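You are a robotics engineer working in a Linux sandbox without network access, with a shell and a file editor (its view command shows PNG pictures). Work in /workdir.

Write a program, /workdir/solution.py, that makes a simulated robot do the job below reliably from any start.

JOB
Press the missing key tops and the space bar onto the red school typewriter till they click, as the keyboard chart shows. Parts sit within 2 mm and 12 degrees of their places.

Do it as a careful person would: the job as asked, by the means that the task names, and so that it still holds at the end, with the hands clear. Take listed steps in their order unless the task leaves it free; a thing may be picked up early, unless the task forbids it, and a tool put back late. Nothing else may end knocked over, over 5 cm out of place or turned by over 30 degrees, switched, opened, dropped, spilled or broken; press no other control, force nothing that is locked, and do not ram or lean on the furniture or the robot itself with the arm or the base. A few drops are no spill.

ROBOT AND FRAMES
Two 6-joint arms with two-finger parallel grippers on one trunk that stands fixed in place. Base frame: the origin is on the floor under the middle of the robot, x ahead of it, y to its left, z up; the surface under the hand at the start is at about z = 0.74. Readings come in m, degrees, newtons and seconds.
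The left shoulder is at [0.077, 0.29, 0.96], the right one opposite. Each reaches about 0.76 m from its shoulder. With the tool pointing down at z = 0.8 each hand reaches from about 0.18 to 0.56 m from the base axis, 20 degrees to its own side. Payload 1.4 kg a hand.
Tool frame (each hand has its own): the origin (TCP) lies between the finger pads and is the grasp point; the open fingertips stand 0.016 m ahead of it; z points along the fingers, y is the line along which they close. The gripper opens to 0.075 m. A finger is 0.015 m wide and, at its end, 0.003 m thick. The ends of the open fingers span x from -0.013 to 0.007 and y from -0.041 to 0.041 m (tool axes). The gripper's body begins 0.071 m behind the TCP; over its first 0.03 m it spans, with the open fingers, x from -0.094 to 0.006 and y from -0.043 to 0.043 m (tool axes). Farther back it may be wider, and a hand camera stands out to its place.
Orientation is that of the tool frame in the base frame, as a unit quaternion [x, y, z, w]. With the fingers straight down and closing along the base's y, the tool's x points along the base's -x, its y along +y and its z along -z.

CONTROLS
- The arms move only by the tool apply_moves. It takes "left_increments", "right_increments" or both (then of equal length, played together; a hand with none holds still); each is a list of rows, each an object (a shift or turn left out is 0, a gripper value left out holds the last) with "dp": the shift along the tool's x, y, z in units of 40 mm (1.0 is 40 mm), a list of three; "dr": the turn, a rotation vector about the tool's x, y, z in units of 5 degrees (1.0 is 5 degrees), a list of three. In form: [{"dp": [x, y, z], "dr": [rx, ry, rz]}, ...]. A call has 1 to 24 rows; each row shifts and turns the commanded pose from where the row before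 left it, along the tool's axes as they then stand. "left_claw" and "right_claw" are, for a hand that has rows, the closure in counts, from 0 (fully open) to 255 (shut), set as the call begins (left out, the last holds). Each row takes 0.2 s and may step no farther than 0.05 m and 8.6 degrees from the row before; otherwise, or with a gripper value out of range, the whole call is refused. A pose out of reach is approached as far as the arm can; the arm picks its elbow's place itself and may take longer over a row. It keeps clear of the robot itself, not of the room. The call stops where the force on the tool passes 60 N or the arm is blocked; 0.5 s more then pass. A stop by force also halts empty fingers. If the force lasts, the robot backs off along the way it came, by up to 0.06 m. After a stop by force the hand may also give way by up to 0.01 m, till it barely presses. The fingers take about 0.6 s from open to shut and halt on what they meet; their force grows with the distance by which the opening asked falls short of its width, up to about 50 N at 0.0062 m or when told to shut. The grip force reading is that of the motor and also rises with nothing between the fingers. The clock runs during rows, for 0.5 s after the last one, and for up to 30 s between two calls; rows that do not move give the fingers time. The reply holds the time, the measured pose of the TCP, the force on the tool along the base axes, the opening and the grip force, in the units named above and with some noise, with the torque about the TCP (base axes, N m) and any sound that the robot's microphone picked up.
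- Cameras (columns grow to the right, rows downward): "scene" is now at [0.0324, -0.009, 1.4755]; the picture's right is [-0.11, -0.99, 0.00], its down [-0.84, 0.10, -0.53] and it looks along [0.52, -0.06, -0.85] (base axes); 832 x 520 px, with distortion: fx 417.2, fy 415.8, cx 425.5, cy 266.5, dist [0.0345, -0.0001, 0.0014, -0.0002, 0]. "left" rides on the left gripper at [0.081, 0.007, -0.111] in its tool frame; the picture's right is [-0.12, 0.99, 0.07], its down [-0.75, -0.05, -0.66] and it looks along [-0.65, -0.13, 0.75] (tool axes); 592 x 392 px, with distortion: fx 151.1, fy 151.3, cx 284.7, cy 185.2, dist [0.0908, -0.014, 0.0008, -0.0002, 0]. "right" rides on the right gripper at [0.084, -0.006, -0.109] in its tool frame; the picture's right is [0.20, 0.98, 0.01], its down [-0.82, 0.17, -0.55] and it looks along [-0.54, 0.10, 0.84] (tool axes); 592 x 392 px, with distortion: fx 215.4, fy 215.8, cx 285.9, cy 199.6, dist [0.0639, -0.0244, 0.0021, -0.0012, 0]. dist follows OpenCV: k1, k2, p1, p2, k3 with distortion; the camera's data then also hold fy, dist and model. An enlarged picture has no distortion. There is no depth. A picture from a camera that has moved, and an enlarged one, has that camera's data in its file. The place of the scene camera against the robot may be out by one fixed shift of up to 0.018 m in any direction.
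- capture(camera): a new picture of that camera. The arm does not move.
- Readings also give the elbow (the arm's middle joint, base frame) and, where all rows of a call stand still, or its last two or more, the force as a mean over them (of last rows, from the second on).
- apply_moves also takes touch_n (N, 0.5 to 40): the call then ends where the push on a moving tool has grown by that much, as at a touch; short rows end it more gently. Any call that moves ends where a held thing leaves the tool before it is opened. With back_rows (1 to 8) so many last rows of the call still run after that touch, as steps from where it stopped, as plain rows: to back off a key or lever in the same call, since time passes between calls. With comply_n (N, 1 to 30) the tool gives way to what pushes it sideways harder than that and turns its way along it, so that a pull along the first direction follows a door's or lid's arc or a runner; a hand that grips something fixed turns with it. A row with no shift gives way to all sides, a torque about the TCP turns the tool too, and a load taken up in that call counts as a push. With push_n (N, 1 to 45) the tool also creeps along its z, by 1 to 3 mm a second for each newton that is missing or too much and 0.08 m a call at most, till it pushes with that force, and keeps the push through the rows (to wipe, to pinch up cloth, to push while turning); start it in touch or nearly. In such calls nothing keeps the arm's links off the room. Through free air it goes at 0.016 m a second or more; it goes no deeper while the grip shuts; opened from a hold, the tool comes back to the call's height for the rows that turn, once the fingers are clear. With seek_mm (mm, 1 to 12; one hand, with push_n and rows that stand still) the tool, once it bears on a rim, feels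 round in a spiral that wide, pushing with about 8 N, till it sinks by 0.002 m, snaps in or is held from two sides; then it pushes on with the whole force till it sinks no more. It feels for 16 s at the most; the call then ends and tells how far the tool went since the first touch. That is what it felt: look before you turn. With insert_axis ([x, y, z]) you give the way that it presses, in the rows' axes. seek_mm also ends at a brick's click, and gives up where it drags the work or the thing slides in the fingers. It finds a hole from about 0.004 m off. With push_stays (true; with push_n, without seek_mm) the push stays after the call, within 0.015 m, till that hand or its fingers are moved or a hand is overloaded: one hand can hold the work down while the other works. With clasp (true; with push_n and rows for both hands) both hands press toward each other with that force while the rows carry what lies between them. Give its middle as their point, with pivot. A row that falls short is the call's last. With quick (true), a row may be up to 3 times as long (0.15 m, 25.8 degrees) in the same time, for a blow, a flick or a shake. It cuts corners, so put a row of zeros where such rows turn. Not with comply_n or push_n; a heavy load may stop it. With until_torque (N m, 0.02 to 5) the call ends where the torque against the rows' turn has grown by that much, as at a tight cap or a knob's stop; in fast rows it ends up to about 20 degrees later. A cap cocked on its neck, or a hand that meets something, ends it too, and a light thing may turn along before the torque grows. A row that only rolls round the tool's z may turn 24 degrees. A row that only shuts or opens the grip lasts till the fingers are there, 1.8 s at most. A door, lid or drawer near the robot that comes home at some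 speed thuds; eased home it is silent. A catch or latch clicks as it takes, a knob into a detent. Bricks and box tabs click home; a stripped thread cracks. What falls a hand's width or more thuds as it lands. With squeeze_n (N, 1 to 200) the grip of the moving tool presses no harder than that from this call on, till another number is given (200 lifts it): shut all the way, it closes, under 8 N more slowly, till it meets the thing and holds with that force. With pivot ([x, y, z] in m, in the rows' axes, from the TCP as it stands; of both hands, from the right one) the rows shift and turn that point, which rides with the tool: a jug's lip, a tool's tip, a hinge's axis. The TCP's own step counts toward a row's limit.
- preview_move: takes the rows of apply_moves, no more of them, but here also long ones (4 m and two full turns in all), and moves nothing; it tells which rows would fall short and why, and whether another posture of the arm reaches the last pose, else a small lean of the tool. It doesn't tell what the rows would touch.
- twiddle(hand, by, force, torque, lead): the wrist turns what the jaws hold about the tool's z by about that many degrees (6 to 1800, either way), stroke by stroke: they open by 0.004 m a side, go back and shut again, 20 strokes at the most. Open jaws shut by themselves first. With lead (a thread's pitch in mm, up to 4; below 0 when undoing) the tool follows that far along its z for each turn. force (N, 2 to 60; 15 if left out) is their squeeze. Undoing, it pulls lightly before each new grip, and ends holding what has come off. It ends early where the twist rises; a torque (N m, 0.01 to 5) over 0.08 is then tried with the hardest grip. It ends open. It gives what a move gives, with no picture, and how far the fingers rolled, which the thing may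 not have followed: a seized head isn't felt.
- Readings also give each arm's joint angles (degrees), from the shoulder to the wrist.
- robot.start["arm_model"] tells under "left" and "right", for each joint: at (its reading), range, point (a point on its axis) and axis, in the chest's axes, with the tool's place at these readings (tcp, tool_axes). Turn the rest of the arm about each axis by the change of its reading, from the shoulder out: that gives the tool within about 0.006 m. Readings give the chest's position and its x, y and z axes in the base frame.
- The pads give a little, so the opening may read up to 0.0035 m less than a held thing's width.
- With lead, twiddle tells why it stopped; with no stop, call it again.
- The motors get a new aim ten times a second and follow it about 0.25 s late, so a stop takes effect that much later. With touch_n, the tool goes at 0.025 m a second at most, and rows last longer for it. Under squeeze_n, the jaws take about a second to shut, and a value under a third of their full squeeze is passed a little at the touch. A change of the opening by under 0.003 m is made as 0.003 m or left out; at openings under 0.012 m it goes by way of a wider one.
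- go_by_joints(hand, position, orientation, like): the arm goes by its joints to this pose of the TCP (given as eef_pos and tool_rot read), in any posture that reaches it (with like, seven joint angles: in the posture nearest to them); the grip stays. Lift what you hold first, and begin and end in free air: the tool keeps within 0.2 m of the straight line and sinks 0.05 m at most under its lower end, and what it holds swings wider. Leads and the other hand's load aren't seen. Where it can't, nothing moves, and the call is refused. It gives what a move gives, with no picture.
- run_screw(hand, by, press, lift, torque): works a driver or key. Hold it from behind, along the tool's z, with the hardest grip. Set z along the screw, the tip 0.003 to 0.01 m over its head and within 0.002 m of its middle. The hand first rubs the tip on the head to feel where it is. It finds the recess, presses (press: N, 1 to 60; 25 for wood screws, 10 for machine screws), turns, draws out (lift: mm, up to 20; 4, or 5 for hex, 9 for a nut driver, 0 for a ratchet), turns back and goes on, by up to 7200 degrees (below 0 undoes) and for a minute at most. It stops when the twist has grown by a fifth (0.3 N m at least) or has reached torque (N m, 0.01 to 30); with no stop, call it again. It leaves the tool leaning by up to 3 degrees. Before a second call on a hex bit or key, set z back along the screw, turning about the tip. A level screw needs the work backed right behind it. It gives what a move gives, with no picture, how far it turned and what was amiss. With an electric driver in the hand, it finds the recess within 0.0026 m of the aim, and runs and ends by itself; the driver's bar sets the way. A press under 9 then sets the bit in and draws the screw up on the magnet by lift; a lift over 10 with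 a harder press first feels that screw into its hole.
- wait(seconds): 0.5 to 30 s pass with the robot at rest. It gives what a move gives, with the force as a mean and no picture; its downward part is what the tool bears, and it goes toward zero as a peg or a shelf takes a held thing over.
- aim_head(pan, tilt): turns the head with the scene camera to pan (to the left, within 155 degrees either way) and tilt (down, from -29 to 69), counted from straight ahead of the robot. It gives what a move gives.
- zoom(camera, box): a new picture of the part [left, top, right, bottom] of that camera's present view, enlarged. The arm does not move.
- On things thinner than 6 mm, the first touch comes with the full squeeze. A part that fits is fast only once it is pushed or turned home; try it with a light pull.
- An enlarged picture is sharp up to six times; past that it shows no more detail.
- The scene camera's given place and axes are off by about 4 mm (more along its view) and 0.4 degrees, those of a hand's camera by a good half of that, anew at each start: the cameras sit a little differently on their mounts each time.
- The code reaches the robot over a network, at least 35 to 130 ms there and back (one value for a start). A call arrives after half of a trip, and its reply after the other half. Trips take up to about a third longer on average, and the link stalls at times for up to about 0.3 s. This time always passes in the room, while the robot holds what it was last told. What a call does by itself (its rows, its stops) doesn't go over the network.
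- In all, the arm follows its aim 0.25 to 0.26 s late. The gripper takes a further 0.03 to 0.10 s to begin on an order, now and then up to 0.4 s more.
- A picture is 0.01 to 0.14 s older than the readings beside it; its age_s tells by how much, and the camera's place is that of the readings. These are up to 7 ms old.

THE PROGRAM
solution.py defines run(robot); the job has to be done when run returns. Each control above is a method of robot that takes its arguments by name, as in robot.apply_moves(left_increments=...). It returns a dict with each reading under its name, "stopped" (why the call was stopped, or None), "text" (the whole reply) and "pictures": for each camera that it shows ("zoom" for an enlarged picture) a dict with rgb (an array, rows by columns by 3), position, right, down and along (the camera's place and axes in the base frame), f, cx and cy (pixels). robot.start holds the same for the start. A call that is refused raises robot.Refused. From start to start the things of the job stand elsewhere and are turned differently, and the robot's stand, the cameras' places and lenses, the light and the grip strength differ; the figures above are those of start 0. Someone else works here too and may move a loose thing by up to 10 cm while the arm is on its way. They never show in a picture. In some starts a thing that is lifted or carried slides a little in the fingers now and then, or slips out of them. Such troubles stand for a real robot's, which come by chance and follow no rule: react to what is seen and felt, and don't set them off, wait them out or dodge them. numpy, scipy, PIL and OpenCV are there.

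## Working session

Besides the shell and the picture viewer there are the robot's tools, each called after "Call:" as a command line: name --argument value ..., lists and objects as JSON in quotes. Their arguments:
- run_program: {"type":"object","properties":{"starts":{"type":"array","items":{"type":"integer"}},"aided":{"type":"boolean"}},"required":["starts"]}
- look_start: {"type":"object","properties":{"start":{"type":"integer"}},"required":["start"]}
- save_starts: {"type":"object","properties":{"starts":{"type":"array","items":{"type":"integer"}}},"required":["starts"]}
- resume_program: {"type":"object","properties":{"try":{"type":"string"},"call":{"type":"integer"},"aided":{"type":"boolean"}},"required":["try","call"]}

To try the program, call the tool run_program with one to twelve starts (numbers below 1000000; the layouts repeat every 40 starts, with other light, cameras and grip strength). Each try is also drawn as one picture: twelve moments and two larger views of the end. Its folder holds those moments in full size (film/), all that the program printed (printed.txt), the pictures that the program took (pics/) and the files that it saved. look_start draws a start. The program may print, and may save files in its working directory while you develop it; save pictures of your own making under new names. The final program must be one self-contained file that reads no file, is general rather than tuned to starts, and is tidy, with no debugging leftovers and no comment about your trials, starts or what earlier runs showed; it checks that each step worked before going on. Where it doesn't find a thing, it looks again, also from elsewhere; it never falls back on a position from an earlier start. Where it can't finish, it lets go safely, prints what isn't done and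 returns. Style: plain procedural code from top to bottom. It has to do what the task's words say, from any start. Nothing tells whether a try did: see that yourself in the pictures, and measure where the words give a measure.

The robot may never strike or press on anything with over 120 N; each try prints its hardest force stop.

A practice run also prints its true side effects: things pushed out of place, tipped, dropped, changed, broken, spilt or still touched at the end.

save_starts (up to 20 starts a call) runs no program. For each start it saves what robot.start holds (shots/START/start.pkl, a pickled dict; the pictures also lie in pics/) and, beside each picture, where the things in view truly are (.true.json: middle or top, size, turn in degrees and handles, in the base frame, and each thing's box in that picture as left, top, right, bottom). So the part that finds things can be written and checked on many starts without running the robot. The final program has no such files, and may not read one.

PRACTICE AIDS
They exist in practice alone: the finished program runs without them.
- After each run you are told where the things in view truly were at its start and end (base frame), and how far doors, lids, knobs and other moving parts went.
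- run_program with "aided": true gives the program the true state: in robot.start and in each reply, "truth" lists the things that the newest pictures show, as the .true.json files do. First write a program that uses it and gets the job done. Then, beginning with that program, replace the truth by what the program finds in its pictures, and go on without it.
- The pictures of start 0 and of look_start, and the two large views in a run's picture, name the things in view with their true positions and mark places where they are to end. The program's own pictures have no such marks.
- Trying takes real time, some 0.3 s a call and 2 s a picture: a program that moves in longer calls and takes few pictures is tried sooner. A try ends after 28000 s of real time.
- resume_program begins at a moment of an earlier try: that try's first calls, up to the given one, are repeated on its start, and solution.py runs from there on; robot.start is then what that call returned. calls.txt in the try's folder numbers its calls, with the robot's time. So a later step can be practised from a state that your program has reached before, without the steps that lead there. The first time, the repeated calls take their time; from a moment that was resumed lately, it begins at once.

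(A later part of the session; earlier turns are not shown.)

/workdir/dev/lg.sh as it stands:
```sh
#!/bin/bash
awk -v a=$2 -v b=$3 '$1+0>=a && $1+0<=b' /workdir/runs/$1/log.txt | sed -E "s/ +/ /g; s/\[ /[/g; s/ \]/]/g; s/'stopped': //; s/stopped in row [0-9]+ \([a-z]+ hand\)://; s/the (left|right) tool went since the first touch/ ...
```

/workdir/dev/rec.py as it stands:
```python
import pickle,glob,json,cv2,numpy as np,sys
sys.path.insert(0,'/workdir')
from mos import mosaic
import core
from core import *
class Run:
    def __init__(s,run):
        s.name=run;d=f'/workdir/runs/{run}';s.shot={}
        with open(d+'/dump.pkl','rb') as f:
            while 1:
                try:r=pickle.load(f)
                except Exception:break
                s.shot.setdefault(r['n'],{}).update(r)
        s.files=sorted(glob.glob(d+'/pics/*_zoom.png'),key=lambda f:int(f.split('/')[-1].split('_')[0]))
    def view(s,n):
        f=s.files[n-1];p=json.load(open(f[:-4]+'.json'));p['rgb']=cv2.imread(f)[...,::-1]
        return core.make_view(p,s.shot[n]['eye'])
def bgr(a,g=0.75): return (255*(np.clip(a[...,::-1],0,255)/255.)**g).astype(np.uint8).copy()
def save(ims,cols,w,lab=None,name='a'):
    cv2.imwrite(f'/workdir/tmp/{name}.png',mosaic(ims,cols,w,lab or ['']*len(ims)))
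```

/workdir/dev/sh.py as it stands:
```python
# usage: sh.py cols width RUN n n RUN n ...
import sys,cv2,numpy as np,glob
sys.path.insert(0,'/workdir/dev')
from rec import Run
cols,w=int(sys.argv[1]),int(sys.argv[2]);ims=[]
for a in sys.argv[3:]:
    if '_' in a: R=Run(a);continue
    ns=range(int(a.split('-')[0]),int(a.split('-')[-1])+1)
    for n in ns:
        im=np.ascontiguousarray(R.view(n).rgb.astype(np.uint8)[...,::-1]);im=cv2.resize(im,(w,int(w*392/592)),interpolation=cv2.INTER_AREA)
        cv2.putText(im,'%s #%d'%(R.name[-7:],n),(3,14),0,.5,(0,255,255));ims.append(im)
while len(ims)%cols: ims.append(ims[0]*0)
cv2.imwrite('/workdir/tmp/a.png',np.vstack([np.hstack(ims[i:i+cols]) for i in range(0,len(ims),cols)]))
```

Call:
run_program --starts '[97,217,257,219,259,214,273,216,227,205,206,242]' --aided true

```text
start 97: the program ran to its end; ended at 1453 s after 1388 calls; force stops 0; side effects: none; picture: runs/048_start97/film.png
truly, at the start (base frame, m): red school typewriter middle [0.369, 0.444, 0.808], turned 34.0 degrees; space bar middle [0.5, 0.144, 0.756], turned 130.0 degrees; letter a key top middle [0.429, 0.049, 0.756], turned -37.0 degrees; letter f key top middle [0.489, 0.054, 0.756], turned -37.0 degrees; letter h key top middle [0.466, 0.022, 0.756], turned -37.0 degrees; letter j key top middle [0.453, 0.081, 0.756], turned -37.0 degrees; letter k key top middle [0.101, 0.488, 0.756], turned -52.0 degrees; letter x key top middle [0.477, 0.112, 0.756], turned -37.0 degrees; letter c key top middle [0.417, 0.107, 0.756], turned -37.0 degrees; letter b key top middle [0.44, 0.139, 0.756], turned -37.0 degrees; letter m key top middle [0.393, 0.076, 0.756], turned -37.0 degrees; shift key top middle [0.513, 0.085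, 0.756], turned -37.0 degrees; key top rack middle [0.039, 0.497, 0.745], turned -52.0 degrees; key top rack middle [0.46, 0.09, 0.745], turned -37.0 degrees
truly, at the end (base frame, m): red school typewriter middle [0.314, 0.449, 0.808], turned 16.0 degrees; space bar middle [0.359, 0.34, 0.769], turned -164.0 degrees; letter a key top middle [0.27, 0.352, 0.78], turned 15.0 degrees; letter s key top middle [0.286, 0.357, 0.78], turned 15.0 degrees; letter d key top middle [0.303, 0.362, 0.78], turned 15.0 degrees; letter f key top middle [0.32, 0.366, 0.78], turned 16.0 degrees; letter g key top middle [0.336, 0.371, 0.78], turned 14.0 degrees; letter h key top middle [0.353, 0.376, 0.78], turned 15.0 degrees; letter j key top middle [0.369, 0.38, 0.78], turned 16.0 degrees; letter k key top middle [0.386, 0.385, 0.78], turned 15.0 degrees; letter l key top middle [0.402, 0.39, 0.78], turned 16.0 degrees; letter z key top middle [0.28, 0.337, 0.772], turned 16.0 degrees; letter x key top middle [0.297, 0.342, 0.772], turned 16.0 degrees; letter c key top middle [0.314, 0.346, 0.772], turned 15.0 degrees; letter v key top middle [0.331, 0.351, 0.772], turned 16.0 degrees; letter b key top middle [0.348, 0.356, 0.772], turned 18.0 degrees
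truly, parts that move: brown carton right wall turns from 90 (shut) to 0 (open) degrees: 2 at the start, 2 to 2 on the way, 2 at the end; brown carton back bottom flap turns from 90 (shut) to 0 (open) degrees: 0 at the start, 0 to 0 on the way, 0 at the end; brown carton back wall turns from 90 (shut) to 0 (open) degrees: 178 at the start, 178 to 178 on the way, 178 at the end; brown carton right bottom flap turns from 90 (shut) to 0 (open) degrees: -0 at the start, -0 to -0 on the way, -0 at the end

start 217: the program ran to its end; ended at 1835 s after 2233 calls; force stops 6, the hardest at 65 N; side effects: none; picture: runs/048_start217/film.png
truly, at the start (base frame, m): red school typewriter middle [0.369, 0.444, 0.808], turned 34.0 degrees; space bar middle [0.5, 0.144, 0.756], turned 130.0 degrees; letter a key top middle [0.429, 0.049, 0.756], turned -37.0 degrees; letter f key top middle [0.489, 0.054, 0.756], turned -37.0 degrees; letter h key top middle [0.466, 0.022, 0.756], turned -37.0 degrees; letter j key top middle [0.453, 0.081, 0.756], turned -37.0 degrees; letter x key top middle [0.477, 0.112, 0.756], turned -37.0 degrees; letter c key top middle [0.417, 0.107, 0.756], turned -37.0 degrees; letter b key top middle [0.44, 0.139, 0.756], turned -37.0 degrees; letter m key top middle [0.393, 0.076, 0.756], turned -37.0 degrees; shift key top middle [0.513, 0.085, 0.756], turned -37.0 degrees; key top rack middle [0.039, 0.497, 0.745], turned -52.0 degrees; key top rack middle [0.46, 0.09, 0.745], turned -37.0 degrees
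truly, at the end (base frame, m): red school typewriter middle [0.283, 0.483, 0.808], turned 11.0 degrees; space bar middle [0.5, 0.144, 0.756], turned 130.0 degrees; letter a key top middle [0.429, 0.049, 0.756], turned -37.0 degrees; letter s key top middle [0.351, 0.415, 0.78], turned 12.0 degrees; letter f key top middle [0.489, 0.054, 0.756], turned -37.0 degrees; letter h key top middle [0.466, 0.022, 0.756], turned -37.0 degrees; letter j key top middle [0.453, 0.081, 0.756], turned -37.0 degrees; letter l key top middle [0.036, 0.519, 0.756], turned -61.0 degrees; letter x key top middle [0.477, 0.112, 0.756], turned -37.0 degrees; letter c key top middle [0.417, 0.108, 0.756], turned -37.0 degrees; letter v key top middle [0.002, 0.5, 0.756], turned -61.0 degrees; letter b key top middle [0.44, 0.139, 0.756], turned -37.0 degrees; letter n key top middle [0.093, 0.499, 0.756], turned -61.0 degrees; letter m key top middle [0.393, 0.076, 0.756], turned -37.0 degrees; shift key top middle [0.513, 0.085, 0.756], turned -37.0 degrees; key top rack middle [0.056, 0.478, 0.745], turned -61.0 degrees
truly, parts that move: brown carton right bottom flap turns from 90 (shut) to 0 (open) degrees: -0 at the start, -0 to -0 on the way, -0 at the end; brown carton back wall turns from 90 (shut) to 0 (open) degrees: 178 at the start, 178 to 178 on the way, 178 at the end; brown carton back bottom flap turns from 90 (shut) to 0 (open) degrees: 0 at the start, 0 to 0 on the way, 0 at the end; brown carton front bottom flap turns from 90 (shut) to 0 (open) degrees: 0 at the start, 0 to 0 on the way, 0 at the end; brown carton left bottom flap turns from 90 (shut) to 0 (open) degrees: 0 at the start, 0 to 0 on the way, 0 at the end
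Not fitted: space bar (the hand did not get there)
Not fitted: SHIFT (the hand did not get there)
Not fitted: M (the hand did not get there)
Not fitted: N (it is out of reach)
Not fitted: B (the hand did not get there)
Not fitted: V (it is out of reach)
Not fitted: C (the hand did not get there)
Not fitted: X (the hand did not get there)
Not fitted: Z (it is out of reach)
Not fitted: SHIFT (it is out of reach)
Not fitted: L (it is out of reach)
Not fitted: K (it is out of reach)
Not fitted: J (the hand did not get there)
Not fitted: H (the hand did not get there)
Not fitted: G (it is out of reach)
Not fitted: F (the hand did not get there)
Not fitted: D (it is out of reach)
Not fitted: S (the hand did not get there)
Not fitted: A (the hand did not get there)

start 257: the program ran to its end; ended at 1151 s after 1085 calls; force stops 0; side effects: none; picture: runs/048_start257/film.png
truly, at the start (base frame, m): red school typewriter middle [0.369, 0.444, 0.808], turned 34.0 degrees; space bar middle [0.5, 0.144, 0.756], turned 130.0 degrees; letter a key top middle [0.429, 0.049, 0.756], turned -37.0 degrees; letter s key top middle [0.044, 0.559, 0.756], turned -52.0 degrees; letter f key top middle [0.489, 0.054, 0.756], turned -37.0 degrees; letter h key top middle [0.466, 0.022, 0.756], turned -37.0 degrees; letter j key top middle [0.453, 0.081, 0.756], turned -37.0 degrees; letter l key top middle [0.013, 0.535, 0.756], turned -52.0 degrees; letter x key top middle [0.477, 0.112, 0.756], turned -37.0 degrees; letter c key top middle [0.417, 0.107, 0.756], turned -37.0 degrees; letter v key top middle [-0.018, 0.51, 0.756], turned -52.0 degrees; letter b key top middle [0.44, 0.139, 0.756], turned -37.0 degrees; letter n key top middle [0.072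, 0.524, 0.756], turned -52.0 degrees; letter m key top middle [0.393, 0.076, 0.756], turned -37.0 degrees; shift key top middle [0.041, 0.499, 0.756], turned -52.0 degrees; shift key top middle [0.513, 0.085, 0.756], turned -37.0 degrees
truly, at the end (base frame, m): red school typewriter middle [0.286, 0.499, 0.808], turned 10.0 degrees; space bar middle [0.322, 0.387, 0.769], turned -170.0 degrees; letter a key top middle [0.234, 0.407, 0.78], turned 11.0 degrees; letter s key top middle [0.251, 0.41, 0.78], turned 10.0 degrees; letter d key top middle [0.268, 0.413, 0.78], turned 10.0 degrees; letter f key top middle [0.285, 0.416, 0.78], turned 10.0 degrees; letter g key top middle [0.302, 0.419, 0.78], turned 10.0 degrees; letter h key top middle [0.319, 0.423, 0.78], turned 10.0 degrees; letter j key top middle [0.335, 0.426, 0.78], turned 8.0 degrees; letter k key top middle [0.352, 0.429, 0.78], turned 10.0 degrees; letter l key top middle [0.369, 0.432, 0.78], turned 10.0 degrees; letter z key top middle [0.243, 0.391, 0.772], turned 10.0 degrees; letter x key top middle [0.26, 0.394, 0.772], turned 10.0 degrees; letter c key top middle [0.277, 0.397, 0.772], turned 10.0 degrees; letter v key top middle [0.295, 0.4, 0.772], turned 10.0 degrees; letter b key top middle [0.312, 0.403, 0.772], turned 10.0 degrees

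start 219: the program ran to its end; ended at 2241 s after 1926 calls; force stops 2, the hardest at 68 N; side effects: none; picture: runs/048_start219/film.png
truly, at the start (base frame, m): red school typewriter middle [0.685, -0.008, 0.818], turned 69.0 degrees; space bar middle [0.421, -0.38, 0.765], turned 89.0 degrees; letter a key top middle [0.298, -0.378, 0.764], turned -91.0 degrees; letter s key top middle [0.483, 0.231, 0.764], turned -102.0 degrees; letter d key top middle [0.393, 0.202, 0.764], turned -102.0 degrees; letter f key top middle [0.338, -0.425, 0.764], turned -91.0 degrees; letter g key top middle [0.423, 0.148, 0.764], turned -102.0 degrees; letter h key top middle [0.297, -0.424, 0.764], turned -91.0 degrees; letter j key top middle [0.339, -0.378, 0.764], turned -91.0 degrees; letter k key top middle [0.463, 0.139, 0.764], turned -102.0 degrees; letter l key top middle [0.443, 0.239, 0.764], turned -102.0 degrees; letter z key top middle [0.383, 0.156, 0.764], turned -102.0 degrees; letter x key top middle [0.38, -0.379, 0.764], turned -91.0 degrees; letter c key top middle [0.34, -0.332, 0.764], turned -91.0 degrees; letter v key top middle [0.403, 0.248, 0.764], turned -102.0 degrees; letter b key top middle [0.381, -0.332, 0.764], turned -91.0 degrees
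truly, at the end (base frame, m): red school typewriter middle [0.629, -0.023, 0.818], turned -61.0 degrees; space bar middle [0.532, -0.096, 0.778], turned 119.0 degrees; letter a key top middle [0.298, -0.378, 0.764], turned -91.0 degrees; letter s key top middle [0.53, -0.019, 0.79], turned -60.0 degrees; letter d key top middle [0.539, -0.034, 0.79], turned -61.0 degrees; letter f key top middle [0.548, -0.05, 0.79], turned -61.0 degrees; letter g key top middle [0.557, -0.065, 0.79], turned -60.0 degrees; letter h key top middle [0.297, -0.425, 0.764], turned -91.0 degrees; letter j key top middle [0.574, -0.096, 0.79], turned -60.0 degrees; letter k key top middle [0.583, -0.112, 0.79], turned -61.0 degrees; letter l key top middle [0.592, -0.127, 0.79], turned -61.0 degrees; letter z key top middle [0.509, -0.017, 0.781], turned -61.0 degrees; letter x key top middle [0.518, -0.033, 0.781], turned -60.0 degrees; letter c key top middle [0.527, -0.049, 0.781], turned -60.0 degrees; letter v key top middle [0.536, -0.065, 0.781], turned -60.0 degrees; letter b key top middle [0.545, -0.081, 0.781], turned -61.0 degrees
Not fitted: M (it is out of reach)
Not fitted: H (it is out of reach)
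Not fitted: A (it is out of reach)

start 259: the program ran to its end; ended at 2142 s after 1824 calls; force stops 12, the hardest at 71 N; side effects: none; picture: runs/048_start259/film.png
truly, at the start (base frame, m): red school typewriter middle [0.685, -0.008, 0.818], turned 69.0 degrees; space bar middle [0.421, -0.38, 0.765], turned 89.0 degrees; letter a key top middle [0.298, -0.378, 0.764], turned -91.0 degrees; letter s key top middle [0.483, 0.231, 0.764], turned -102.0 degrees; letter d key top middle [0.393, 0.202, 0.764], turned -102.0 degrees; letter f key top middle [0.338, -0.425, 0.764], turned -91.0 degrees; letter g key top middle [0.423, 0.148, 0.764], turned -102.0 degrees; letter h key top middle [0.297, -0.424, 0.764], turned -91.0 degrees; letter j key top middle [0.339, -0.378, 0.764], turned -91.0 degrees; letter k key top middle [0.463, 0.139, 0.764], turned -102.0 degrees; letter l key top middle [0.443, 0.239, 0.764], turned -102.0 degrees; letter z key top middle [0.383, 0.156, 0.764], turned -102.0 degrees; letter x key top middle [0.38, -0.379, 0.764], turned -91.0 degrees; letter c key top middle [0.34, -0.332, 0.764], turned -91.0 degrees; letter v key top middle [0.403, 0.248, 0.764], turned -102.0 degrees; letter b key top middle [0.381, -0.332, 0.764], turned -91.0 degrees
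truly, at the end (base frame, m): red school typewriter middle [0.525, -0.032, 0.818], turned -84.0 degrees; space bar middle [0.406, -0.06, 0.778], turned 96.0 degrees; letter a key top middle [0.434, 0.03, 0.79], turned -84.0 degrees; letter s key top middle [0.436, 0.012, 0.79], turned -84.0 degrees; letter d key top middle [0.438, -0.006, 0.79], turned -84.0 degrees; letter f key top middle [0.44, -0.024, 0.79], turned -85.0 degrees; letter g key top middle [0.442, -0.041, 0.79], turned -84.0 degrees; letter h key top middle [0.444, -0.059, 0.79], turned -84.0 degrees; letter j key top middle [0.446, -0.077, 0.79], turned -85.0 degrees; letter k key top middle [0.447, -0.094, 0.79], turned -84.0 degrees; letter l key top middle [0.449, -0.112, 0.79], turned -84.0 degrees; letter z key top middle [0.417, 0.022, 0.781], turned -84.0 degrees; letter x key top middle [0.419, 0.004, 0.781], turned -84.0 degrees; letter c key top middle [0.421, -0.014, 0.781], turned -84.0 degrees; letter v key top middle [0.423, -0.033, 0.781], turned -84.0 degrees; letter b key top middle [0.424, -0.051, 0.781], turned -87.0 degrees

start 214: the program ran to its end; ended at 1258 s after 1107 calls; force stops 0; side effects: none; picture: runs/048_start214/film.png
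truly, at the start (base frame, m): red school typewriter middle [0.458, 0.035, 0.818], turned -180.0 degrees; space bar middle [0.481, -0.205, 0.764], turned -90.0 degrees; letter a key top middle [0.358, -0.205, 0.764], turned -90.0 degrees; letter s key top middle [0.51, 0.39, 0.764], turned -101.0 degrees; letter d key top middle [0.42, 0.359, 0.764], turned -101.0 degrees; letter f key top middle [0.399, -0.252, 0.764], turned -90.0 degrees; letter g key top middle [0.452, 0.305, 0.764], turned -101.0 degrees; letter h key top middle [0.358, -0.252, 0.764], turned -90.0 degrees; letter j key top middle [0.399, -0.205, 0.764], turned -90.0 degrees; letter k key top middle [0.492, 0.297, 0.764], turned -101.0 degrees; letter l key top middle [0.47, 0.398, 0.764], turned -101.0 degrees; letter z key top middle [0.411, 0.313, 0.764], turned -101.0 degrees; letter x key top middle [0.44, -0.205, 0.764], turned -90.0 degrees; letter c key top middle [0.399, -0.158, 0.764], turned -90.0 degrees; letter v key top middle [0.43, 0.406, 0.764], turned -101.0 degrees; letter b key top middle [0.44, -0.158, 0.764], turned -90.0 degrees
truly, at the end (base frame, m): red school typewriter middle [0.493, 0.062, 0.818], turned -100.0 degrees; space bar middle [0.371, 0.068, 0.778], turned -100.0 degrees; letter a key top middle [0.422, 0.146, 0.789], turned -102.0 degrees; letter s key top middle [0.419, 0.129, 0.789], turned -100.0 degrees; letter d key top middle [0.416, 0.111, 0.789], turned -100.0 degrees; letter f key top middle [0.413, 0.093, 0.789], turned -102.0 degrees; letter g key top middle [0.41, 0.076, 0.789], turned -99.0 degrees; letter h key top middle [0.407, 0.058, 0.789], turned -99.0 degrees; letter j key top middle [0.404, 0.04, 0.789], turned -100.0 degrees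; letter k key top middle [0.401, 0.023, 0.789], turned -100.0 degrees; letter l key top middle [0.398, 0.005, 0.789], turned -99.0 degrees; letter z key top middle [0.403, 0.143, 0.781], turned -100.0 degrees; letter x key top middle [0.4, 0.125, 0.781], turned -100.0 degrees; letter c key top middle [0.397, 0.107, 0.781], turned -100.0 degrees; letter v key top middle [0.394, 0.089, 0.781], turned -100.0 degrees; letter b key top middle [0.391, 0.071, 0.781], turned -100.0 degrees

start 273: the program ran to its end; ended at 1415 s after 1317 calls; force stops 0; side effects: none; picture: runs/048_start273/film.png
truly, at the start (base frame, m): red school typewriter middle [0.608, 0.033, 0.809], turned 103.0 degrees; space bar middle [0.428, -0.315, 0.756], turned -89.0 degrees; letter a key top middle [0.304, -0.318, 0.755], turned -89.0 degrees; letter s key top middle [0.37, 0.325, 0.755], turned -89.0 degrees; letter d key top middle [0.289, 0.276, 0.755], turned -89.0 degrees; letter f key top middle [0.347, -0.364, 0.755], turned -89.0 degrees; letter g key top middle [0.331, 0.23, 0.755], turned -89.0 degrees; letter h key top middle [0.306, -0.365, 0.755], turned -89.0 degrees; letter j key top middle [0.346, -0.317, 0.755], turned -89.0 degrees; letter k key top middle [0.372, 0.231, 0.755], turned -89.0 degrees; letter l key top middle [0.329, 0.324, 0.755], turned -89.0 degrees; letter z key top middle [0.29, 0.229, 0.755], turned -89.0 degrees; letter x key top middle [0.387, -0.316, 0.755], turned -89.0 degrees; letter c key top middle [0.345, -0.27, 0.755], turned -89.0 degrees; letter v key top middle [0.288, 0.323, 0.755], turned -89.0 degrees; letter b key top middle [0.386, -0.269, 0.755], turned -89.0 degrees
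truly, at the end (base frame, m): red school typewriter middle [0.46, -0.032, 0.809], turned -120.0 degrees; space bar middle [0.347, 0.015, 0.769], turned -119.0 degrees; letter a key top middle [0.422, 0.071, 0.781], turned -120.0 degrees; letter s key top middle [0.413, 0.056, 0.781], turned -120.0 degrees; letter d key top middle [0.404, 0.04, 0.781], turned -120.0 degrees; letter f key top middle [0.396, 0.024, 0.781], turned -120.0 degrees; letter g key top middle [0.387, 0.009, 0.781], turned -120.0 degrees; letter h key top middle [0.378, -0.007, 0.781], turned -120.0 degrees; letter j key top middle [0.369, -0.022, 0.781], turned -120.0 degrees; letter k key top middle [0.36, -0.038, 0.781], turned -120.0 degrees; letter l key top middle [0.352, -0.054, 0.781], turned -120.0 degrees; letter z key top middle [0.403, 0.075, 0.772], turned -120.0 degrees; letter x key top middle [0.394, 0.059, 0.772], turned -120.0 degrees; letter c key top middle [0.385, 0.043, 0.772], turned -120.0 degrees; letter v key top middle [0.376, 0.027, 0.772], turned -120.0 degrees; letter b key top middle [0.367, 0.011, 0.772], turned -120.0 degrees

start 216: the program ran to its end; ended at 1080 s after 1027 calls; force stops 0; side effects: none; picture: runs/048_start216/film.png
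truly, at the start (base frame, m): red school typewriter middle [0.69, 0.064, 0.814], turned -180.0 degrees; space bar middle [0.581, -0.265, 0.76], turned -94.0 degrees; letter a key top middle [0.458, -0.256, 0.76], turned -94.0 degrees; letter s key top middle [0.526, 0.384, 0.76], turned -100.0 degrees; letter d key top middle [0.437, 0.353, 0.76], turned -100.0 degrees; letter f key top middle [0.496, -0.305, 0.76], turned -94.0 degrees; letter g key top middle [0.47, 0.299, 0.76], turned -100.0 degrees; letter h key top middle [0.455, -0.302, 0.76], turned -94.0 degrees; letter j key top middle [0.499, -0.259, 0.76], turned -94.0 degrees; letter k key top middle [0.51, 0.292, 0.76], turned -100.0 degrees; letter l key top middle [0.486, 0.392, 0.76], turned -100.0 degrees; letter z key top middle [0.429, 0.306, 0.76], turned -100.0 degrees; letter x key top middle [0.54, -0.262, 0.76], turned -94.0 degrees; letter c key top middle [0.503, -0.212, 0.76], turned -94.0 degrees; letter v key top middle [0.445, 0.399, 0.76], turned -100.0 degrees; letter b key top middle [0.544, -0.215, 0.76], turned -94.0 degrees
truly, at the end (base frame, m): red school typewriter middle [0.549, 0.018, 0.814], turned -99.0 degrees; space bar middle [0.427, 0.022, 0.773], turned -99.0 degrees; letter a key top middle [0.477, 0.101, 0.785], turned -99.0 degrees; letter s key top middle [0.474, 0.083, 0.785], turned -99.0 degrees; letter d key top middle [0.471, 0.065, 0.785], turned -99.0 degrees; letter f key top middle [0.469, 0.048, 0.785], turned -98.0 degrees; letter g key top middle [0.466, 0.03, 0.785], turned -99.0 degrees; letter h key top middle [0.463, 0.012, 0.785], turned -98.0 degrees; letter j key top middle [0.46, -0.005, 0.785], turned -99.0 degrees; letter k key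 top middle [0.457, -0.023, 0.785], turned -99.0 degrees; letter l key top middle [0.455, -0.04, 0.785], turned -99.0 degrees; letter z key top middle [0.458, 0.098, 0.776], turned -100.0 degrees; letter x key top middle [0.455, 0.08, 0.776], turned -98.0 degrees; letter c key top middle [0.452, 0.062, 0.776], turned -99.0 degrees; letter v key top middle [0.449, 0.044, 0.776], turned -100.0 degrees; letter b key top middle [0.446, 0.026, 0.776], turned -101.0 degrees

start 227: the program ran to its end; ended at 1183 s after 1081 calls; force stops 0; side effects: none; picture: runs/048_start227/film.png
truly, at the start (base frame, m): red school typewriter middle [0.668, 0.001, 0.809], turned -179.0 degrees; space bar middle [0.574, -0.316, 0.756], turned 87.0 degrees; letter a key top middle [0.452, -0.31, 0.755], turned -93.0 degrees; letter s key top middle [0.536, 0.303, 0.755], turned -100.0 degrees; letter d key top middle [0.448, 0.271, 0.755], turned -100.0 degrees; letter f key top middle [0.49, -0.358, 0.755], turned -93.0 degrees; letter g key top middle [0.48, 0.218, 0.755], turned -100.0 degrees; letter h key top middle [0.449, -0.356, 0.755], turned -93.0 degrees; letter j key top middle [0.493, -0.312, 0.755], turned -93.0 degrees; letter k key top middle [0.52, 0.211, 0.755], turned -100.0 degrees; letter l key top middle [0.496, 0.31, 0.755], turned -100.0 degrees; letter z key top middle [0.44, 0.225, 0.755], turned -100.0 degrees; letter x key top middle [0.533, -0.314, 0.755], turned -93.0 degrees; letter c key top middle [0.495, -0.265, 0.755], turned -93.0 degrees; letter v key top middle [0.456, 0.317, 0.755], turned -100.0 degrees; letter b key top middle [0.536, -0.268, 0.755], turned -93.0 degrees
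truly, at the end (base frame, m): red school typewriter middle [0.547, -0.037, 0.809], turned -98.0 degrees; space bar middle [0.426, -0.035, 0.769], turned 82.0 degrees; letter a key top middle [0.474, 0.044, 0.781], turned -99.0 degrees; letter s key top middle [0.472, 0.027, 0.781], turned -99.0 degrees; letter d key top middle [0.469, 0.009, 0.781], turned -98.0 degrees; letter f key top middle [0.467, -0.008, 0.781], turned -98.0 degrees; letter g key top middle [0.464, -0.026, 0.781], turned -99.0 degrees; letter h key top middle [0.462, -0.044, 0.781], turned -98.0 degrees; letter j key top middle [0.46, -0.061, 0.781], turned -98.0 degrees; letter k key top middle [0.457, -0.079, 0.781], turned -98.0 degrees; letter l key top middle [0.455, -0.096, 0.781], turned -98.0 degrees; letter z key top middle [0.456, 0.041, 0.772], turned -98.0 degrees; letter x key top middle [0.453, 0.023, 0.772], turned -98.0 degrees; letter c key top middle [0.451, 0.005, 0.772], turned -98.0 degrees; letter v key top middle [0.448, -0.013, 0.772], turned -98.0 degrees; letter b key top middle [0.445, -0.031, 0.772], turned -98.0 degrees

start 205: the program ran to its end; ended at 1727 s after 1777 calls; force stops 1, the hardest at 73 N; side effects: none; picture: runs/048_start205/film.png
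truly, at the start (base frame, m): red school typewriter middle [0.544, -0.013, 0.817], turned -92.0 degrees; space bar middle [0.507, -0.308, 0.765], turned 94.0 degrees; letter a key top middle [0.388, -0.317, 0.765], turned -86.0 degrees; letter s key top middle [0.456, 0.327, 0.765], turned -85.0 degrees; letter d key top middle [0.381, 0.274, 0.765], turned -85.0 degrees; letter f key top middle [0.431, -0.359, 0.765], turned -86.0 degrees; letter g key top middle [0.425, 0.232, 0.765], turned -85.0 degrees; letter h key top middle [0.392, -0.362, 0.765], turned -86.0 degrees; letter j key top middle [0.428, -0.314, 0.765], turned -86.0 degrees; letter k key top middle [0.465, 0.236, 0.765], turned -85.0 degrees; letter l key top middle [0.417, 0.323, 0.765], turned -85.0 degrees; letter z key top middle [0.386, 0.229, 0.765], turned -85.0 degrees; letter x key top middle [0.467, -0.311, 0.765], turned -86.0 degrees; letter c key top middle [0.424, -0.269, 0.765], turned -86.0 degrees; letter v key top middle [0.377, 0.319, 0.765], turned -85.0 degrees; letter b key top middle [0.464, -0.265, 0.765], turned -86.0 degrees
truly, at the end (base frame, m): red school typewriter middle [0.567, -0.019, 0.817], turned -91.0 degrees; space bar middle [0.449, -0.033, 0.778], turned 89.0 degrees; letter a key top middle [0.487, 0.05, 0.789], turned -91.0 degrees; letter s key top middle [0.486, 0.033, 0.789], turned -91.0 degrees; letter d key top middle [0.486, 0.016, 0.789], turned -91.0 degrees; letter f key top middle [0.486, -0.002, 0.789], turned -91.0 degrees; letter g key top middle [0.486, -0.019, 0.789], turned -91.0 degrees; letter h key top middle [0.486, -0.036, 0.789], turned -93.0 degrees; letter j key top middle [0.485, -0.054, 0.789], turned -91.0 degrees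; letter k key top middle [0.495, -0.041, 0.779], turned -130.0 degrees; letter l key top middle [0.485, -0.088, 0.789], turned -91.0 degrees; letter z key top middle [0.469, 0.045, 0.781], turned -91.0 degrees; letter x key top middle [0.469, 0.027, 0.781], turned -91.0 degrees; letter c key top middle [0.468, 0.009, 0.781], turned -91.0 degrees; letter v key top middle [0.468, -0.008, 0.781], turned -91.0 degrees; letter b key top middle [0.468, -0.026, 0.781], turned -91.0 degrees
Not fitted: K (it fell and could not be picked up)

start 206: the program ran to its end; ended at 1937 s after 1754 calls; force stops 0; side effects: none; picture: runs/048_start206/film.png
truly, at the start (base frame, m): red school typewriter middle [0.498, 0.033, 0.815], turned -75.0 degrees; space bar middle [0.423, -0.291, 0.762], turned -94.0 degrees; letter a key top middle [0.302, -0.282, 0.762], turned -94.0 degrees; letter s key top middle [0.424, 0.347, 0.762], turned -98.0 degrees; letter d key top middle [0.337, 0.313, 0.762], turned -98.0 degrees; letter f key top middle [0.339, -0.331, 0.762], turned -94.0 degrees; letter g key top middle [0.37, 0.262, 0.762], turned -98.0 degrees; letter h key top middle [0.299, -0.328, 0.762], turned -94.0 degrees; letter j key top middle [0.343, -0.285, 0.762], turned -94.0 degrees; letter k key top middle [0.41, 0.256, 0.762], turned -98.0 degrees; letter l key top middle [0.384, 0.353, 0.762], turned -98.0 degrees; letter z key top middle [0.33, 0.268, 0.762], turned -98.0 degrees; letter x key top middle [0.383, -0.288, 0.762], turned -94.0 degrees; letter c key top middle [0.346, -0.239, 0.762], turned -94.0 degrees; letter v key top middle [0.344, 0.359, 0.762], turned -98.0 degrees; letter b key top middle [0.386, -0.242, 0.762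], turned -94.0 degrees
truly, at the end (base frame, m): red school typewriter middle [0.498, 0.033, 0.815], turned -75.0 degrees; space bar middle [0.387, -0.012, 0.775], turned -75.0 degrees; letter a key top middle [0.401, 0.08, 0.787], turned -76.0 degrees; letter s key top middle [0.405, 0.063, 0.787], turned -76.0 degrees; letter d key top middle [0.41, 0.046, 0.787], turned -76.0 degrees; letter f key top middle [0.414, 0.029, 0.787], turned -75.0 degrees; letter g key top middle [0.419, 0.012, 0.787], turned -76.0 degrees; letter h key top middle [0.423, -0.005, 0.787], turned -75.0 degrees; letter j key top middle [0.428, -0.022, 0.787], turned -75.0 degrees; letter k key top middle [0.432, -0.039, 0.787], turned -76.0 degrees; letter l key top middle [0.437, -0.056, 0.787], turned -76.0 degrees; letter z key top middle [0.385, 0.069, 0.778], turned -76.0 degrees; letter x key top middle [0.39, 0.052, 0.778], turned -76.0 degrees; letter c key top middle [0.394, 0.035, 0.778], turned -75.0 degrees; letter v key top middle [0.399, 0.017, 0.778], turned -76.0 degrees; letter b key top middle [0.403, 0.0, 0.778], turned -75.0 degrees

start 242: the program ran to its end; ended at 1501 s after 1494 calls; force stops 0; side effects: top k is still touched; picture: runs/048_start242/film.png
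truly, at the start (base frame, m): red school typewriter middle [0.575, 0.031, 0.809], turned -72.0 degrees; space bar middle [0.557, -0.288, 0.755], turned -87.0 degrees; letter a key top middle [0.432, -0.294, 0.754], turned -87.0 degrees; letter s key top middle [0.448, 0.343, 0.754], turned -68.0 degrees; letter d key top middle [0.39, 0.267, 0.754], turned -68.0 degrees; letter f key top middle [0.476, -0.34, 0.754], turned -87.0 degrees; letter g key top middle [0.446, 0.239, 0.754], turned -68.0 degrees; letter h key top middle [0.434, -0.342, 0.754], turned -87.0 degrees; letter j key top middle [0.474, -0.292, 0.754], turned -87.0 degrees; letter k key top middle [0.485, 0.255, 0.754], turned -68.0 degrees; letter l key top middle [0.41, 0.327, 0.754], turned -68.0 degrees; letter z key top middle [0.408, 0.223, 0.754], turned -68.0 degrees; letter x key top middle [0.515, -0.29, 0.754], turned -87.0 degrees; letter c key top middle [0.471, -0.245, 0.754], turned -87.0 degrees; letter v key top middle [0.372, 0.311, 0.754], turned -68.0 degrees; letter b key top middle [0.513, -0.243, 0.754], turned -87.0 degrees
truly, at the end (base frame, m): red school typewriter middle [0.575, 0.031, 0.809], turned -72.0 degrees; space bar middle [0.496, -0.305, 0.751], turned -169.0 degrees; letter a key top middle [0.471, 0.073, 0.78], turned -71.0 degrees; letter s key top middle [0.477, 0.055, 0.78], turned -72.0 degrees; letter d key top middle [0.483, 0.038, 0.78], turned -72.0 degrees; letter f key top middle [0.489, 0.021, 0.78], turned -72.0 degrees; letter g key top middle [0.494, 0.004, 0.78], turned -72.0 degrees; letter h key top middle [0.5, -0.013, 0.78], turned -72.0 degrees; letter j key top middle [0.506, -0.03, 0.78], turned -72.0 degrees; letter l key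 top middle [0.517, -0.065, 0.78], turned -72.0 degrees; letter z key top middle [0.456, 0.061, 0.771], turned -72.0 degrees; letter x key top middle [0.462, 0.043, 0.771], turned -72.0 degrees; letter c key top middle [0.467, 0.026, 0.771], turned -72.0 degrees; letter v key top middle [0.473, 0.008, 0.771], turned -74.0 degrees; letter b key top middle [0.479, -0.009, 0.771], turned -71.0 degrees; letter n key top middle [0.485, -0.027, 0.771], turned -71.0 degrees
Not fitted: space bar (practice stuck)
Not fitted: K (it fell and was not found)
```

```bash
cd /workdir; grep -E "STROKES|slid|SETBACK|!|RACK|PART|at handle|hold" runs/048_start217/log.txt | sed -E "s/ +/ /g; s/\(the readings.*//" | awk '$1<330' | cut -c1-170 | head -50
```

```text
 78.5 STROKES [385.08 446.02 746.54] 35.35 [('left', 3, -6), ('left', 6, -22)] 75.02 23.93
 96.0 at handle [ 3.98 -139.5 31.12] 20.0 [-1.58 -0.5 -0.13] [-1.9, -0.9, 1.6] #86 (15, 16, 0, 0, 0.12) [-0.3, -0.0, -0.0]
 99.2 hold #88 9.4 [0.5, 0.3, 0.4]
 113.0 slid [343.91 477.11 746.87] 27.66 #89 (24, 24, 0, 0, 0.26) [10.7, -11.4, 5.4] ([0.327, 0.476, 0.808], 27.0)
 113.0 STROKES [343.91 477.11 746.87] 27.66 [('left', 4, -16)] 66.69 29.94
 129.6 at handle [ 3.98 -139.5 31.12] 20.0 [ 0.04 -0.58 -0.45] [-2.4, 0.2, 1.0] #97 (16, 16, 0, 0, 0.12) [-0.4, -0.0, -0.3]
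 132.8 hold #99 9.4 [1.7, -0.3, 1.5]
 147.4 slid [300.64 482.61 747.49] 12.25 #100 (24, 24, 0, 0, 0.19) [14.2, -8.0, 4.9] ([0.283, 0.483, 0.808], 11.0)
 147.4 STROKES [300.64 482.61 747.49] 12.25 [] 40.95 32.65
 147.4 PART S left 27.85 0.0 32.0 [ 46.87 -86.35] 33.13
 179.7 RACK [-28. 149.55 0. ] left [-47.63 41.69] 0 62.51
 182.4 ! {'left hand out of reach, ': "row 10 (row 10: the arm would meet the robot's body; short by 0.04 m and 6.0 degrees)"}
 184.8 ! {'left hand out of reach, ': "row 2 (row 2: the arm would meet the robot's body; short by 0.041 m and 3.0 degrees)"}
 187.1 ! {'left hand out of reach, ': "row 2 (row 2: the arm would meet the robot's body; short by 0.028 m and 4.0 degrees)"}
 189.9 ! {'left hand out of reach, ': "row 4 (row 4: the arm would meet the robot's body; short by 0.027 m and 4.0 degrees)"}
 196.8 ! {'right hand out of reach, ': "row 14 (row 14: the arm would meet the robot's body; short by 0.016 m and 2.0 degrees)"}
 200.0 ! {'right hand out of reach, ': "row 6 (row 6: the arm would meet the robot's body; short by 0.005 m and 1.0 degrees)", 'the right forearm leant on something, up t
 202.5 ! {'right hand out of reach, ': "row 3 (row 3: the arm would meet the robot's body; short by 0.029 m and 8.0 degrees)", 'the right forearm leant on something, up t
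 205.3 ! {'right hand out of reach, ': "row 4 (row 4: the arm would meet the robot's body; short by 0.02 m and 2.0 degrees)"}
 220.9 at handle [-47.63 34.38 3.93] 40.0 [-0.43 0.25 -0.1 ] [0.3, -0.6, -0.4] #120 (11, 12, 51, 54, 0.05) [0.0, 0.2, -0.6]
 224.3 hold #122 7.5 [-0.3, 0.0, -0.2]
 232.3 ! {'stopped': 'stopped in row 2 (left hand): the force on the tool passed its limit at 62 N 
 239.3 slid [ 10.31 522.54 772.35] -52.56 #123 (3, 3, 38, 38, 0.62) [-15.6, -8.2, 4.6] ([0.283, 0.483, 0.808], 11.0)
 239.3 SETBACK it could not be slid within reach
 239.3 RACK [-32.03 143.45 0. ] left [-47.63 41.69] 0 73.24
 251.0 at handle [-47.63 34.38 3.93] 40.0 [ 1.13 0.82 -0.08] [-0.1, -0.6, 1.4] #131 (11, 13, 47, 53, 0.05) [0.3, 0.5, 0.0]
 254.2 hold #133 7.5 [-0.1, 0.0, 0.0]
 260.6 ! {'stopped': 'stopped in row 2 (left hand): the force on the tool passed its limit at 62 N 
 267.6 slid [ 9.99 523. 773.05] -52.0 #134 (3, 3, 39, 39, 0.6) [-15.4, -7.7, 5.5] ([0.283, 0.483, 0.808], 11.0)
 267.6 RACK [-32.05 142.92 0. ] left [-47.63 41.69] 0 73.54
 279.1 at handle [-47.63 34.38 3.93] 40.0 [ 0.05 -0.42 0.19] [0.4, -0.9, 1.5] #142 (12, 12, 49, 52, 0.05) [0.4, 0.2, -0.3]
 282.3 hold #144 7.5 [-0.4, 0.2, 0.1]
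 290.4 ! {'stopped': 'stopped in row 2 (left hand): the force on the tool passed its limit at 63 N 
 297.4 slid [ 12.79 522.22 772.46] -53.38 #145 (3, 3, 38, 38, 0.63) [-16.1, -7.5, 4.9] ([0.283, 0.483, 0.808], 11.0)
 297.4 RACK [-30.72 144.59 0. ] left [-47.63 41.69] 0 71.89
 308.7 at handle [-47.63 34.38 3.93] 40.0 [-0.04 0.58 -0.33] [0.1, -0.1, 1.1] #153 (12, 13, 47, 54, 0.05) [0.9, 0.4, -0.2]
 311.7 hold #155 8.3 [0.2, -0.5, 0.2]
 317.1 ! {'stopped': 'stopped in row 2 (left hand): the force on the tool passed its limit at 62 N 
 324.5 slid [ 13.61 522.67 772.46] -53.41 #156 (3, 3, 38, 38, 0.63) [-16.1, -6.5, 5.0] ([0.283, 0.483, 0.808], 11.0)
 324.5 RACK [-30.09 144.45 0. ] left [-47.63 41.69] 0 71.16
```

```bash
cd /workdir && for s in 219 259; do echo == $s; grep -E "STROKES|SETBACK|!|at handle|hold #|blocked" runs/048_start$s/log.txt | sed -E "s/ +/ /g; s/\(the readings.*//; s/'stopped': 'stopped in row [0-9]+ \(\w+ hand\)://; s/ #[0-9]+ \(.*//; s/[',()]//g" | awk '/STROKES/{n++; if(n>1)print ""; printf "%s ",$1; printf "%d,%d,%d %s %s",substr($3,2),$4,$6,$7,$8; if($7=="[]")exit; next} {$1="";printf " |%s",$0}' | sed -E 's/the force on the tool passed its limit at/F/g; s/it could not be slid within reach/noslide/; s/at handle \[([-0-9]+)[^]]*\]/H\1/; s/([0-9])\.[0-9]+/\1/g; s/the held thing left the tool/slip/g' | cut -c1-190 | head -26; done
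```

```text
== 219
94 681,0,0 68 [right | H-153 65 [ 3 -0 -1] [-4 -7 1] | hold #113 33 [-2 -3 1] | ! {right hand out of reach : "row 1 row 1: the arm cant take that pose from this posture; short by 0 m and 3 d
156 698,86,47 [right 7 | H-153 65 [ 5 0 -0] [-7 -5 2] | hold #127 33 [1 2 -0]
210 690,108,37 [left 10 | blocked at -6 [-13 -6 6] | H-153 65 [ 1 0 -12] [-13 -6 6] | hold #139 33 [-9 -2 4] | ! { F 68 N
271 722,180,11 [left 8 | blocked at -6 [-23 0 11] | H-153 65 [ 3 -0 -9] [-23 0 11] | hold #151 33 [-8 0 3]
327 700,248,-18 [left 8 | at handle [ 1 -139 29] 40 [ 0 0 -0] [-0 -0 0] | hold #162 9 [0 -0 2] | SETBACK noslide
371 697,243,-19 [left 9 | at handle [ 1 -139 29] 40 [ 0 -0 -0] [-3 2 0] | hold #173 9 [-2 2 0]
417 689,233,0 -21 [left | blocked at 0 [-14 6 3] | H-153 70 [ 5 0 -1] [-14 6 3] | hold #187 33 [-11 4 0]
475 748,254,-42 [left 6 | at handle [ 1 -139 29] 40 [ 0 -0 -0] [0 0 0] | hold #198 9 [0 -0 1]
523 729,215,-37 [left 9 | at handle [ 1 -139 29] 40 [-0. 0 -0 ] [-2 1 0] | hold #209 9 [-2 1 -0]
568 706,183,-36 [left 8 | at handle [ 1 -139 29] 40 [-0 -0 -0] [-4 2 0] | hold #220 9 [0 0 1] | SETBACK noslide
613 699,175,-36 [left 2 | blocked at 0 [-18 10 7] | H-153 65 [ 2 -0 -3] [-18 10 7] | hold #234 33 [-10 7 4] | ! { F 60 N | SETBACK noslide
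662 703,174,-35 [left 7 | at handle [ 1 -139 29] 40 [ 0 -0 -0] [-2 0 0] | hold #245 9 [-1 1 0] | SETBACK noslide
707 701,170,-35 [left 6 | at handle [ 1 -139 29] 40 [-0 0 0] [-3 1 0] | hold #256 9 [0 -0 1] | SETBACK noslide
755 696,160,-34 [left 6 | at handle [ 1 -139 29] 40 [-0 0 -0] [-3 1 0] | hold #267 9 [-2 2 0] | SETBACK noslide
799 693,155,-34 [left 4 | H-153 70 [ 4. -0 -1. ] [-8 4 2] | hold #281 33 [-6 1 1]
858 733,165,-47 [left 4 | at handle [ 1 -139 29] 40 [-0 0 0] [-4 1 1] | hold #292 9 [1 0 0]
907 708,125,-42 [left 7 | at handle [ 1 -139 29] 40 [-0 -0 0] [-3 1 -0] | hold #303 9 [-1 0 0]
952 698,114,0 -42 [left | at handle [ 1 -139 29] 40 [ 0 -0 0] [2 -0 -0] | hold #314 9 [-3 1 0] | SETBACK noslide
998 692,106,-41 [left 6 | at handle [ 1 -139 29] 40 [0 0 0] [-2 1 0] | hold #325 9 [1 -0 1] | SETBACK noslide
1044 690,101,-41 [left 10 | at handle [ 1 -139 29] 40 [ 0 -1 0] [-4 2 0] | hold #336 9 [-1 -0 -0]
1093 641,60,-42 [left 5 | blocked at 0 [-12 12 6] | H-153 65 [ 5 0 -1] [-12 12 6] | hold #350 33 [-11 10 4]
1147 686,-5,-42 [right 10 | at handle [ 1 -139 29] 40 [-0 -0 0] [-1 0 0] | hold #361 9 [-2 -0 -0] | ! { the arm was blocked; } | ! { the arm was blocked; }
1206 633,-20,-52 [left 3 | H-153 65 [ 5 1 -0 ] [-2 9 2] | hold #375 33 [-8 7 2]
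1262 672,-24,-60 [left 7 | at handle [ 1 -139 29] 40 [ 0 0 -0] [-4 3 0] | hold #386 9 [1 -0 0] | ! {heard: snap} | ! {heard: snap} | ! {right hand out of reach : "row 1 row 1: the arm would 
== 259
102 677,-1,68 [right 10 | blocked at -6 [-16 -17 11] | H-153 65 [ 2 0 -11] [-16 -17 11] | hold #119 33 [-6 -10 6] | ! { F 61 N
152 676,21,0 59 [right | H-153 65 [ 4 0 -1] [-5 -6 3] | hold #133 33 [-4 -3 0] | ! { F 66 N | ! { F 69 N
208 670,46,50 [right 10 | H-153 70 [ 3 -0 -0] [-5 -3 0] | hold #147 33 [-1 -0 0] | ! { F 67 N | SETBACK noslide
258 671,46,0 50 [right | blocked at 0 [-12 -9 4] | H-153 65 [ 6 0 -1] [-12 -9 4] | hold #161 33 [-1 -4 -0] | ! { F 71 N | ! { F 60 N
317 677,96,37 [left 10 | blocked at -2 [-24 -6 9] | H-153 65 [ 3 0 -8] [-24 -6 9] | hold #174 33 [-15 -8 6] | ! { F 64 N
379 691,140,20 [left 9 | blocked at -2 [-38 -2 18] | H-153 65 [ 3 0 -6] [-38 -2 18] | hold #187 33 [-13 -1 2]
436 662,220,-16 [left 8 | blocked at -6 [-13 5 4] | H-153 70 [ 3 -0 -7] [-13 5 4] | hold #199 33 [-3 0 -0]
495 730,250,-41 [left 7 | at handle [ 1 -139 29] 40 [ 2 -0 0] [1 -0 -0] | hold #210 9 [1 0 0] | ! { slip; }
546 695,171,-32 [left 5 | blocked at 0 [-13 8 1] | H-153 70 [ 5 0 -2] [-13 8 1] | hold #224 33 [-7 7 0]
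604 744,184,-50 [left 7 | at handle [ 1 -139 29] 40 [-0 0 -0] [-2 0 -0] | hold #235 9 [-2 1 1] | ! { slip; }
652 714,138,-44 [left 9 | at handle [ 1 -139 29] 40 [0 0 0] [-4 1 0] | hold #246 9 [1 0 1] | ! { slip; }
701 661,74,-40 [left 7 | blocked at -2 [-10 13 7] | H-153 65 [ 2 -0 -5 ] [-10 13 7] | hold #259 32 [-11 9 4] | ! { F 68 N
750 663,72,-39 [left 10 | at handle [ 1 -139 29] 40 [0 0 0] [-3 1 0] | hold #270 9 [-0 0 0] | ! { slip; }
797 618,25,0 -39 [left | at handle [ 1 -139 29] 40 [ 0 -0 -0] [-1 0 0] | hold #281 9 [-0 0 3]
844 594,2,-40 [left 7 | blocked at -12 [-14 13 8] | H-153 65 [ 5 0 -16] [-14 13 8] | hold #292 33 [-12 11 5] | ! { F 64 N
894 656,5,-62 [left 3 | H-153 65 [ 2 1 -2] [-9 8 1] | hold #306 32 [-1 4 0] | ! { F 65 N
945 656,-1,-62 [left 8 | at handle [ 1 -139 29] 40 [ 1 -0 0] [-2 2 0] | hold #317 9 [-1 1 1] | ! { slip; }
988 609,-19,-62 [left 4 | H-153 65 [ 2 1 -2] [-1 9 1] | hold #331 32 [-2 8 -0] | ! { F 66 N
1035 610,-25,-62 [left 3 | H-153 65 [ 3 1 -3] [-2 11 2] | hold #345 32 [-6 10 0] | ! { F 66 N | SETBACK noslide
1081 614,-27,-63 [left 3 | H-153 70 [ 1 0 -1] [-2 6 -0] | hold #359 32 [-4 4 0]
1130 636,-35,-71 [left 6 | at handle [ 1 -139 29] 40 [ 0 -0 0] [-1 1 1] | hold #370 9 [-0 1 0] | ! { slip; }
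1172 571,-55,-72 [left 2 | H-153 70 [ 2 0 -0] [-6 4 0] | hold #384 32 [1 2 0]
1221 586,-57,-77 [left 5 | at handle [ 2 -139 30] 30 [ 1 -0 1] [3 -3 -0] | hold #395 9 [0 -0 -0] | ! { slip; }
1260 537,-60,-80 [left 2 | at handle [ 3 -139 31] 20 [-0 0 -0] [-1 1 0] | hold #406 9 [-1 3 -0] | ! {heard: snap} | ! {heard: snap} | ! {heard: snap} | ! {heard: snap} | ! {heard: snap} | ! 
```

```bash
cd /workdir && dev/lg.sh 048_start217 179 240 230 | grep -v "row "; grep leant runs/048_start217/log.txt | head -2 | cut -c130-400; dev/lg.sh 048_start257 0 400 150 | grep -A32 RACK | grep -E "RACK|haul|handle|slid" | head -16; python3 dev/sh.py 3 530 048_start217 114 116 121-123 124
```

```text
 179.7 RACK [-28. 149.55 0.] left [-47.63 41.69] 0 62.51
 220.9 at handle [-47.63 34.38 3.93] 40.0 [-0.43 0.25 -0.1] [0.3, -0.6, -0.4] #120 (11, 12, 51, 54, 0.05) [0.0, 0.2, -0.6]
 224.3 hold #122 7.5 [-0.3, 0.0, -0.2]
 225.5 haul 8 [0. 0. 0.] [0. 0. -0.] 7.5 [-0.1, 0.5, 0.2] 0.0
 226.4 haul 8 [-6.25 16.47 1.8] [2.85 1.14 -3.56] 7.7 [-6.6, -12.9, 22.3] -1.8
 227.4 haul 8 [-12.64 31.85 5.01] [6.1 2.15 -7.17] 7.8 [-7.9, -16.8, 33.8] -1.8
 228.4 haul 8 [-19.83 46.22 10.57] [9.17 2.78 -10.94] 7.8 [-11.0, -21.6, 40.9] -2.8
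 229.4 haul 8 [-27.4 60.02 18.2] [11.96 2.91 -14.14] 7.7 [-8.9, -25.9, 45.7] -3.6
 230.3 haul 8 [-33.61 69.85 24.61] [14.81 3.02 -16.62] 7.7 [-9.7, -28.8, 47.3] -1.2
 231.3 haul 8 [-40.63 79.33 31.11] [17.14 2.88 -18.93] 7.7 [-5.9, -32.2, 46.5] -1.4
 232.3 ! {' the force on the tool passed its limit at 62 N (the readings are from after the stop); '}
 232.3 haul 8 [0. 0. 0.] [-0. 0. 0.] 7.8 [-6.3, -5.6, 14.9] -2.1
 233.0 eased 7.8 [-5.7, -5.7, 14.4] [0.0, 0.15, -0.01]
 239.3 overlook left #123 (3, 3, 38, 38, 0.62) [-15.6, -8.2, 4.6]
 239.3 slid [10.31 522.54 772.35] -52.56 #123 (3, 3, 38, 38, 0.62) [-15.6, -8.2, 4.6] ([0.283, 0.483, 0.808], 11.0)
 239.3 SETBACK it could not be slid within reach
 239.3 RACK [-32.03 143.45 0.] left [-47.63 41.69] 0 73.24
'the right forearm leant on something, up to 5 N': ''}
'the right forearm leant on something, up to 6 N': ''}
 171.5 RACK [-28.45 150.26 0.] left [-47.63 41.69] 0 60.8
 191.9 at handle [-47.63 34.38 3.93] 40.0 [0.14 -0.42 0.02] [0.2, 0.7, 0.8] #108 (10, 10, 48, 49, 0.05) [0.4, 0.2, -0.1]
 196.5 haul 8 [0. 0. 0.] [0. 0. 0.] 7.5 [-0.3, 0.5, 0.7] 0.0
 197.6 haul 8 [-5.17 17.04 1.6] [3.08 1.25 -3.59] 7.7 [-4.6, -13.0, 23.5] -1.6
 198.6 haul 7 [-7.01 9.38 2.08] [2.39 -0.55 -3.18] 7.7 [0.2, -1.9, 0.2] 1.0
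 199.6 haul 6 [-5.83 6.96 1.81] [1.45 -0.54 -2.06] 7.7 [0.7, -4.7, 4.5] 1.1
 200.6 haul 5 [-5.3 6.94 1.34] [1.89 -0.79 -2.11] 7.5 [0.6, -2.8, 3.7] 1.0
 201.6 haul 4 [-6.5 6.74 0.65] [2.31 -0.98 -2.27] 7.5 [0.8, -3.9, 5.6] 1.4
 202.7 haul 3 [-9.73 10.5 0.42] [2.97 -1.18 -2.79] 7.5 [0.9, -8.4, 15.1] 1.1
 203.9 haul 2 [-14.42 15.79 0.51] [4.67 -1.48 -4.47] 7.7 [1.8, -8.1, 13.0] 1.3
 205.1 haul 1 [-12.59 10.03 -0.48] [3.22 -2.08 -3.62] 7.7 [1.2, -5.0, 6.7] 3.5
 206.2 haul 0 [-13.4 10.01 -2.65] [3.52 -2.41 -3.53] 7.5 [1.3, -6.2, 10.1] 2.9
 214.5 slid [-12.41 677.95 778.61] -47.5 #111 (14, 15, 65, 65, 0.13) [-9.5, 4.1, 11.6] ([0.286, 0.499, 0.808], 10.0)
```

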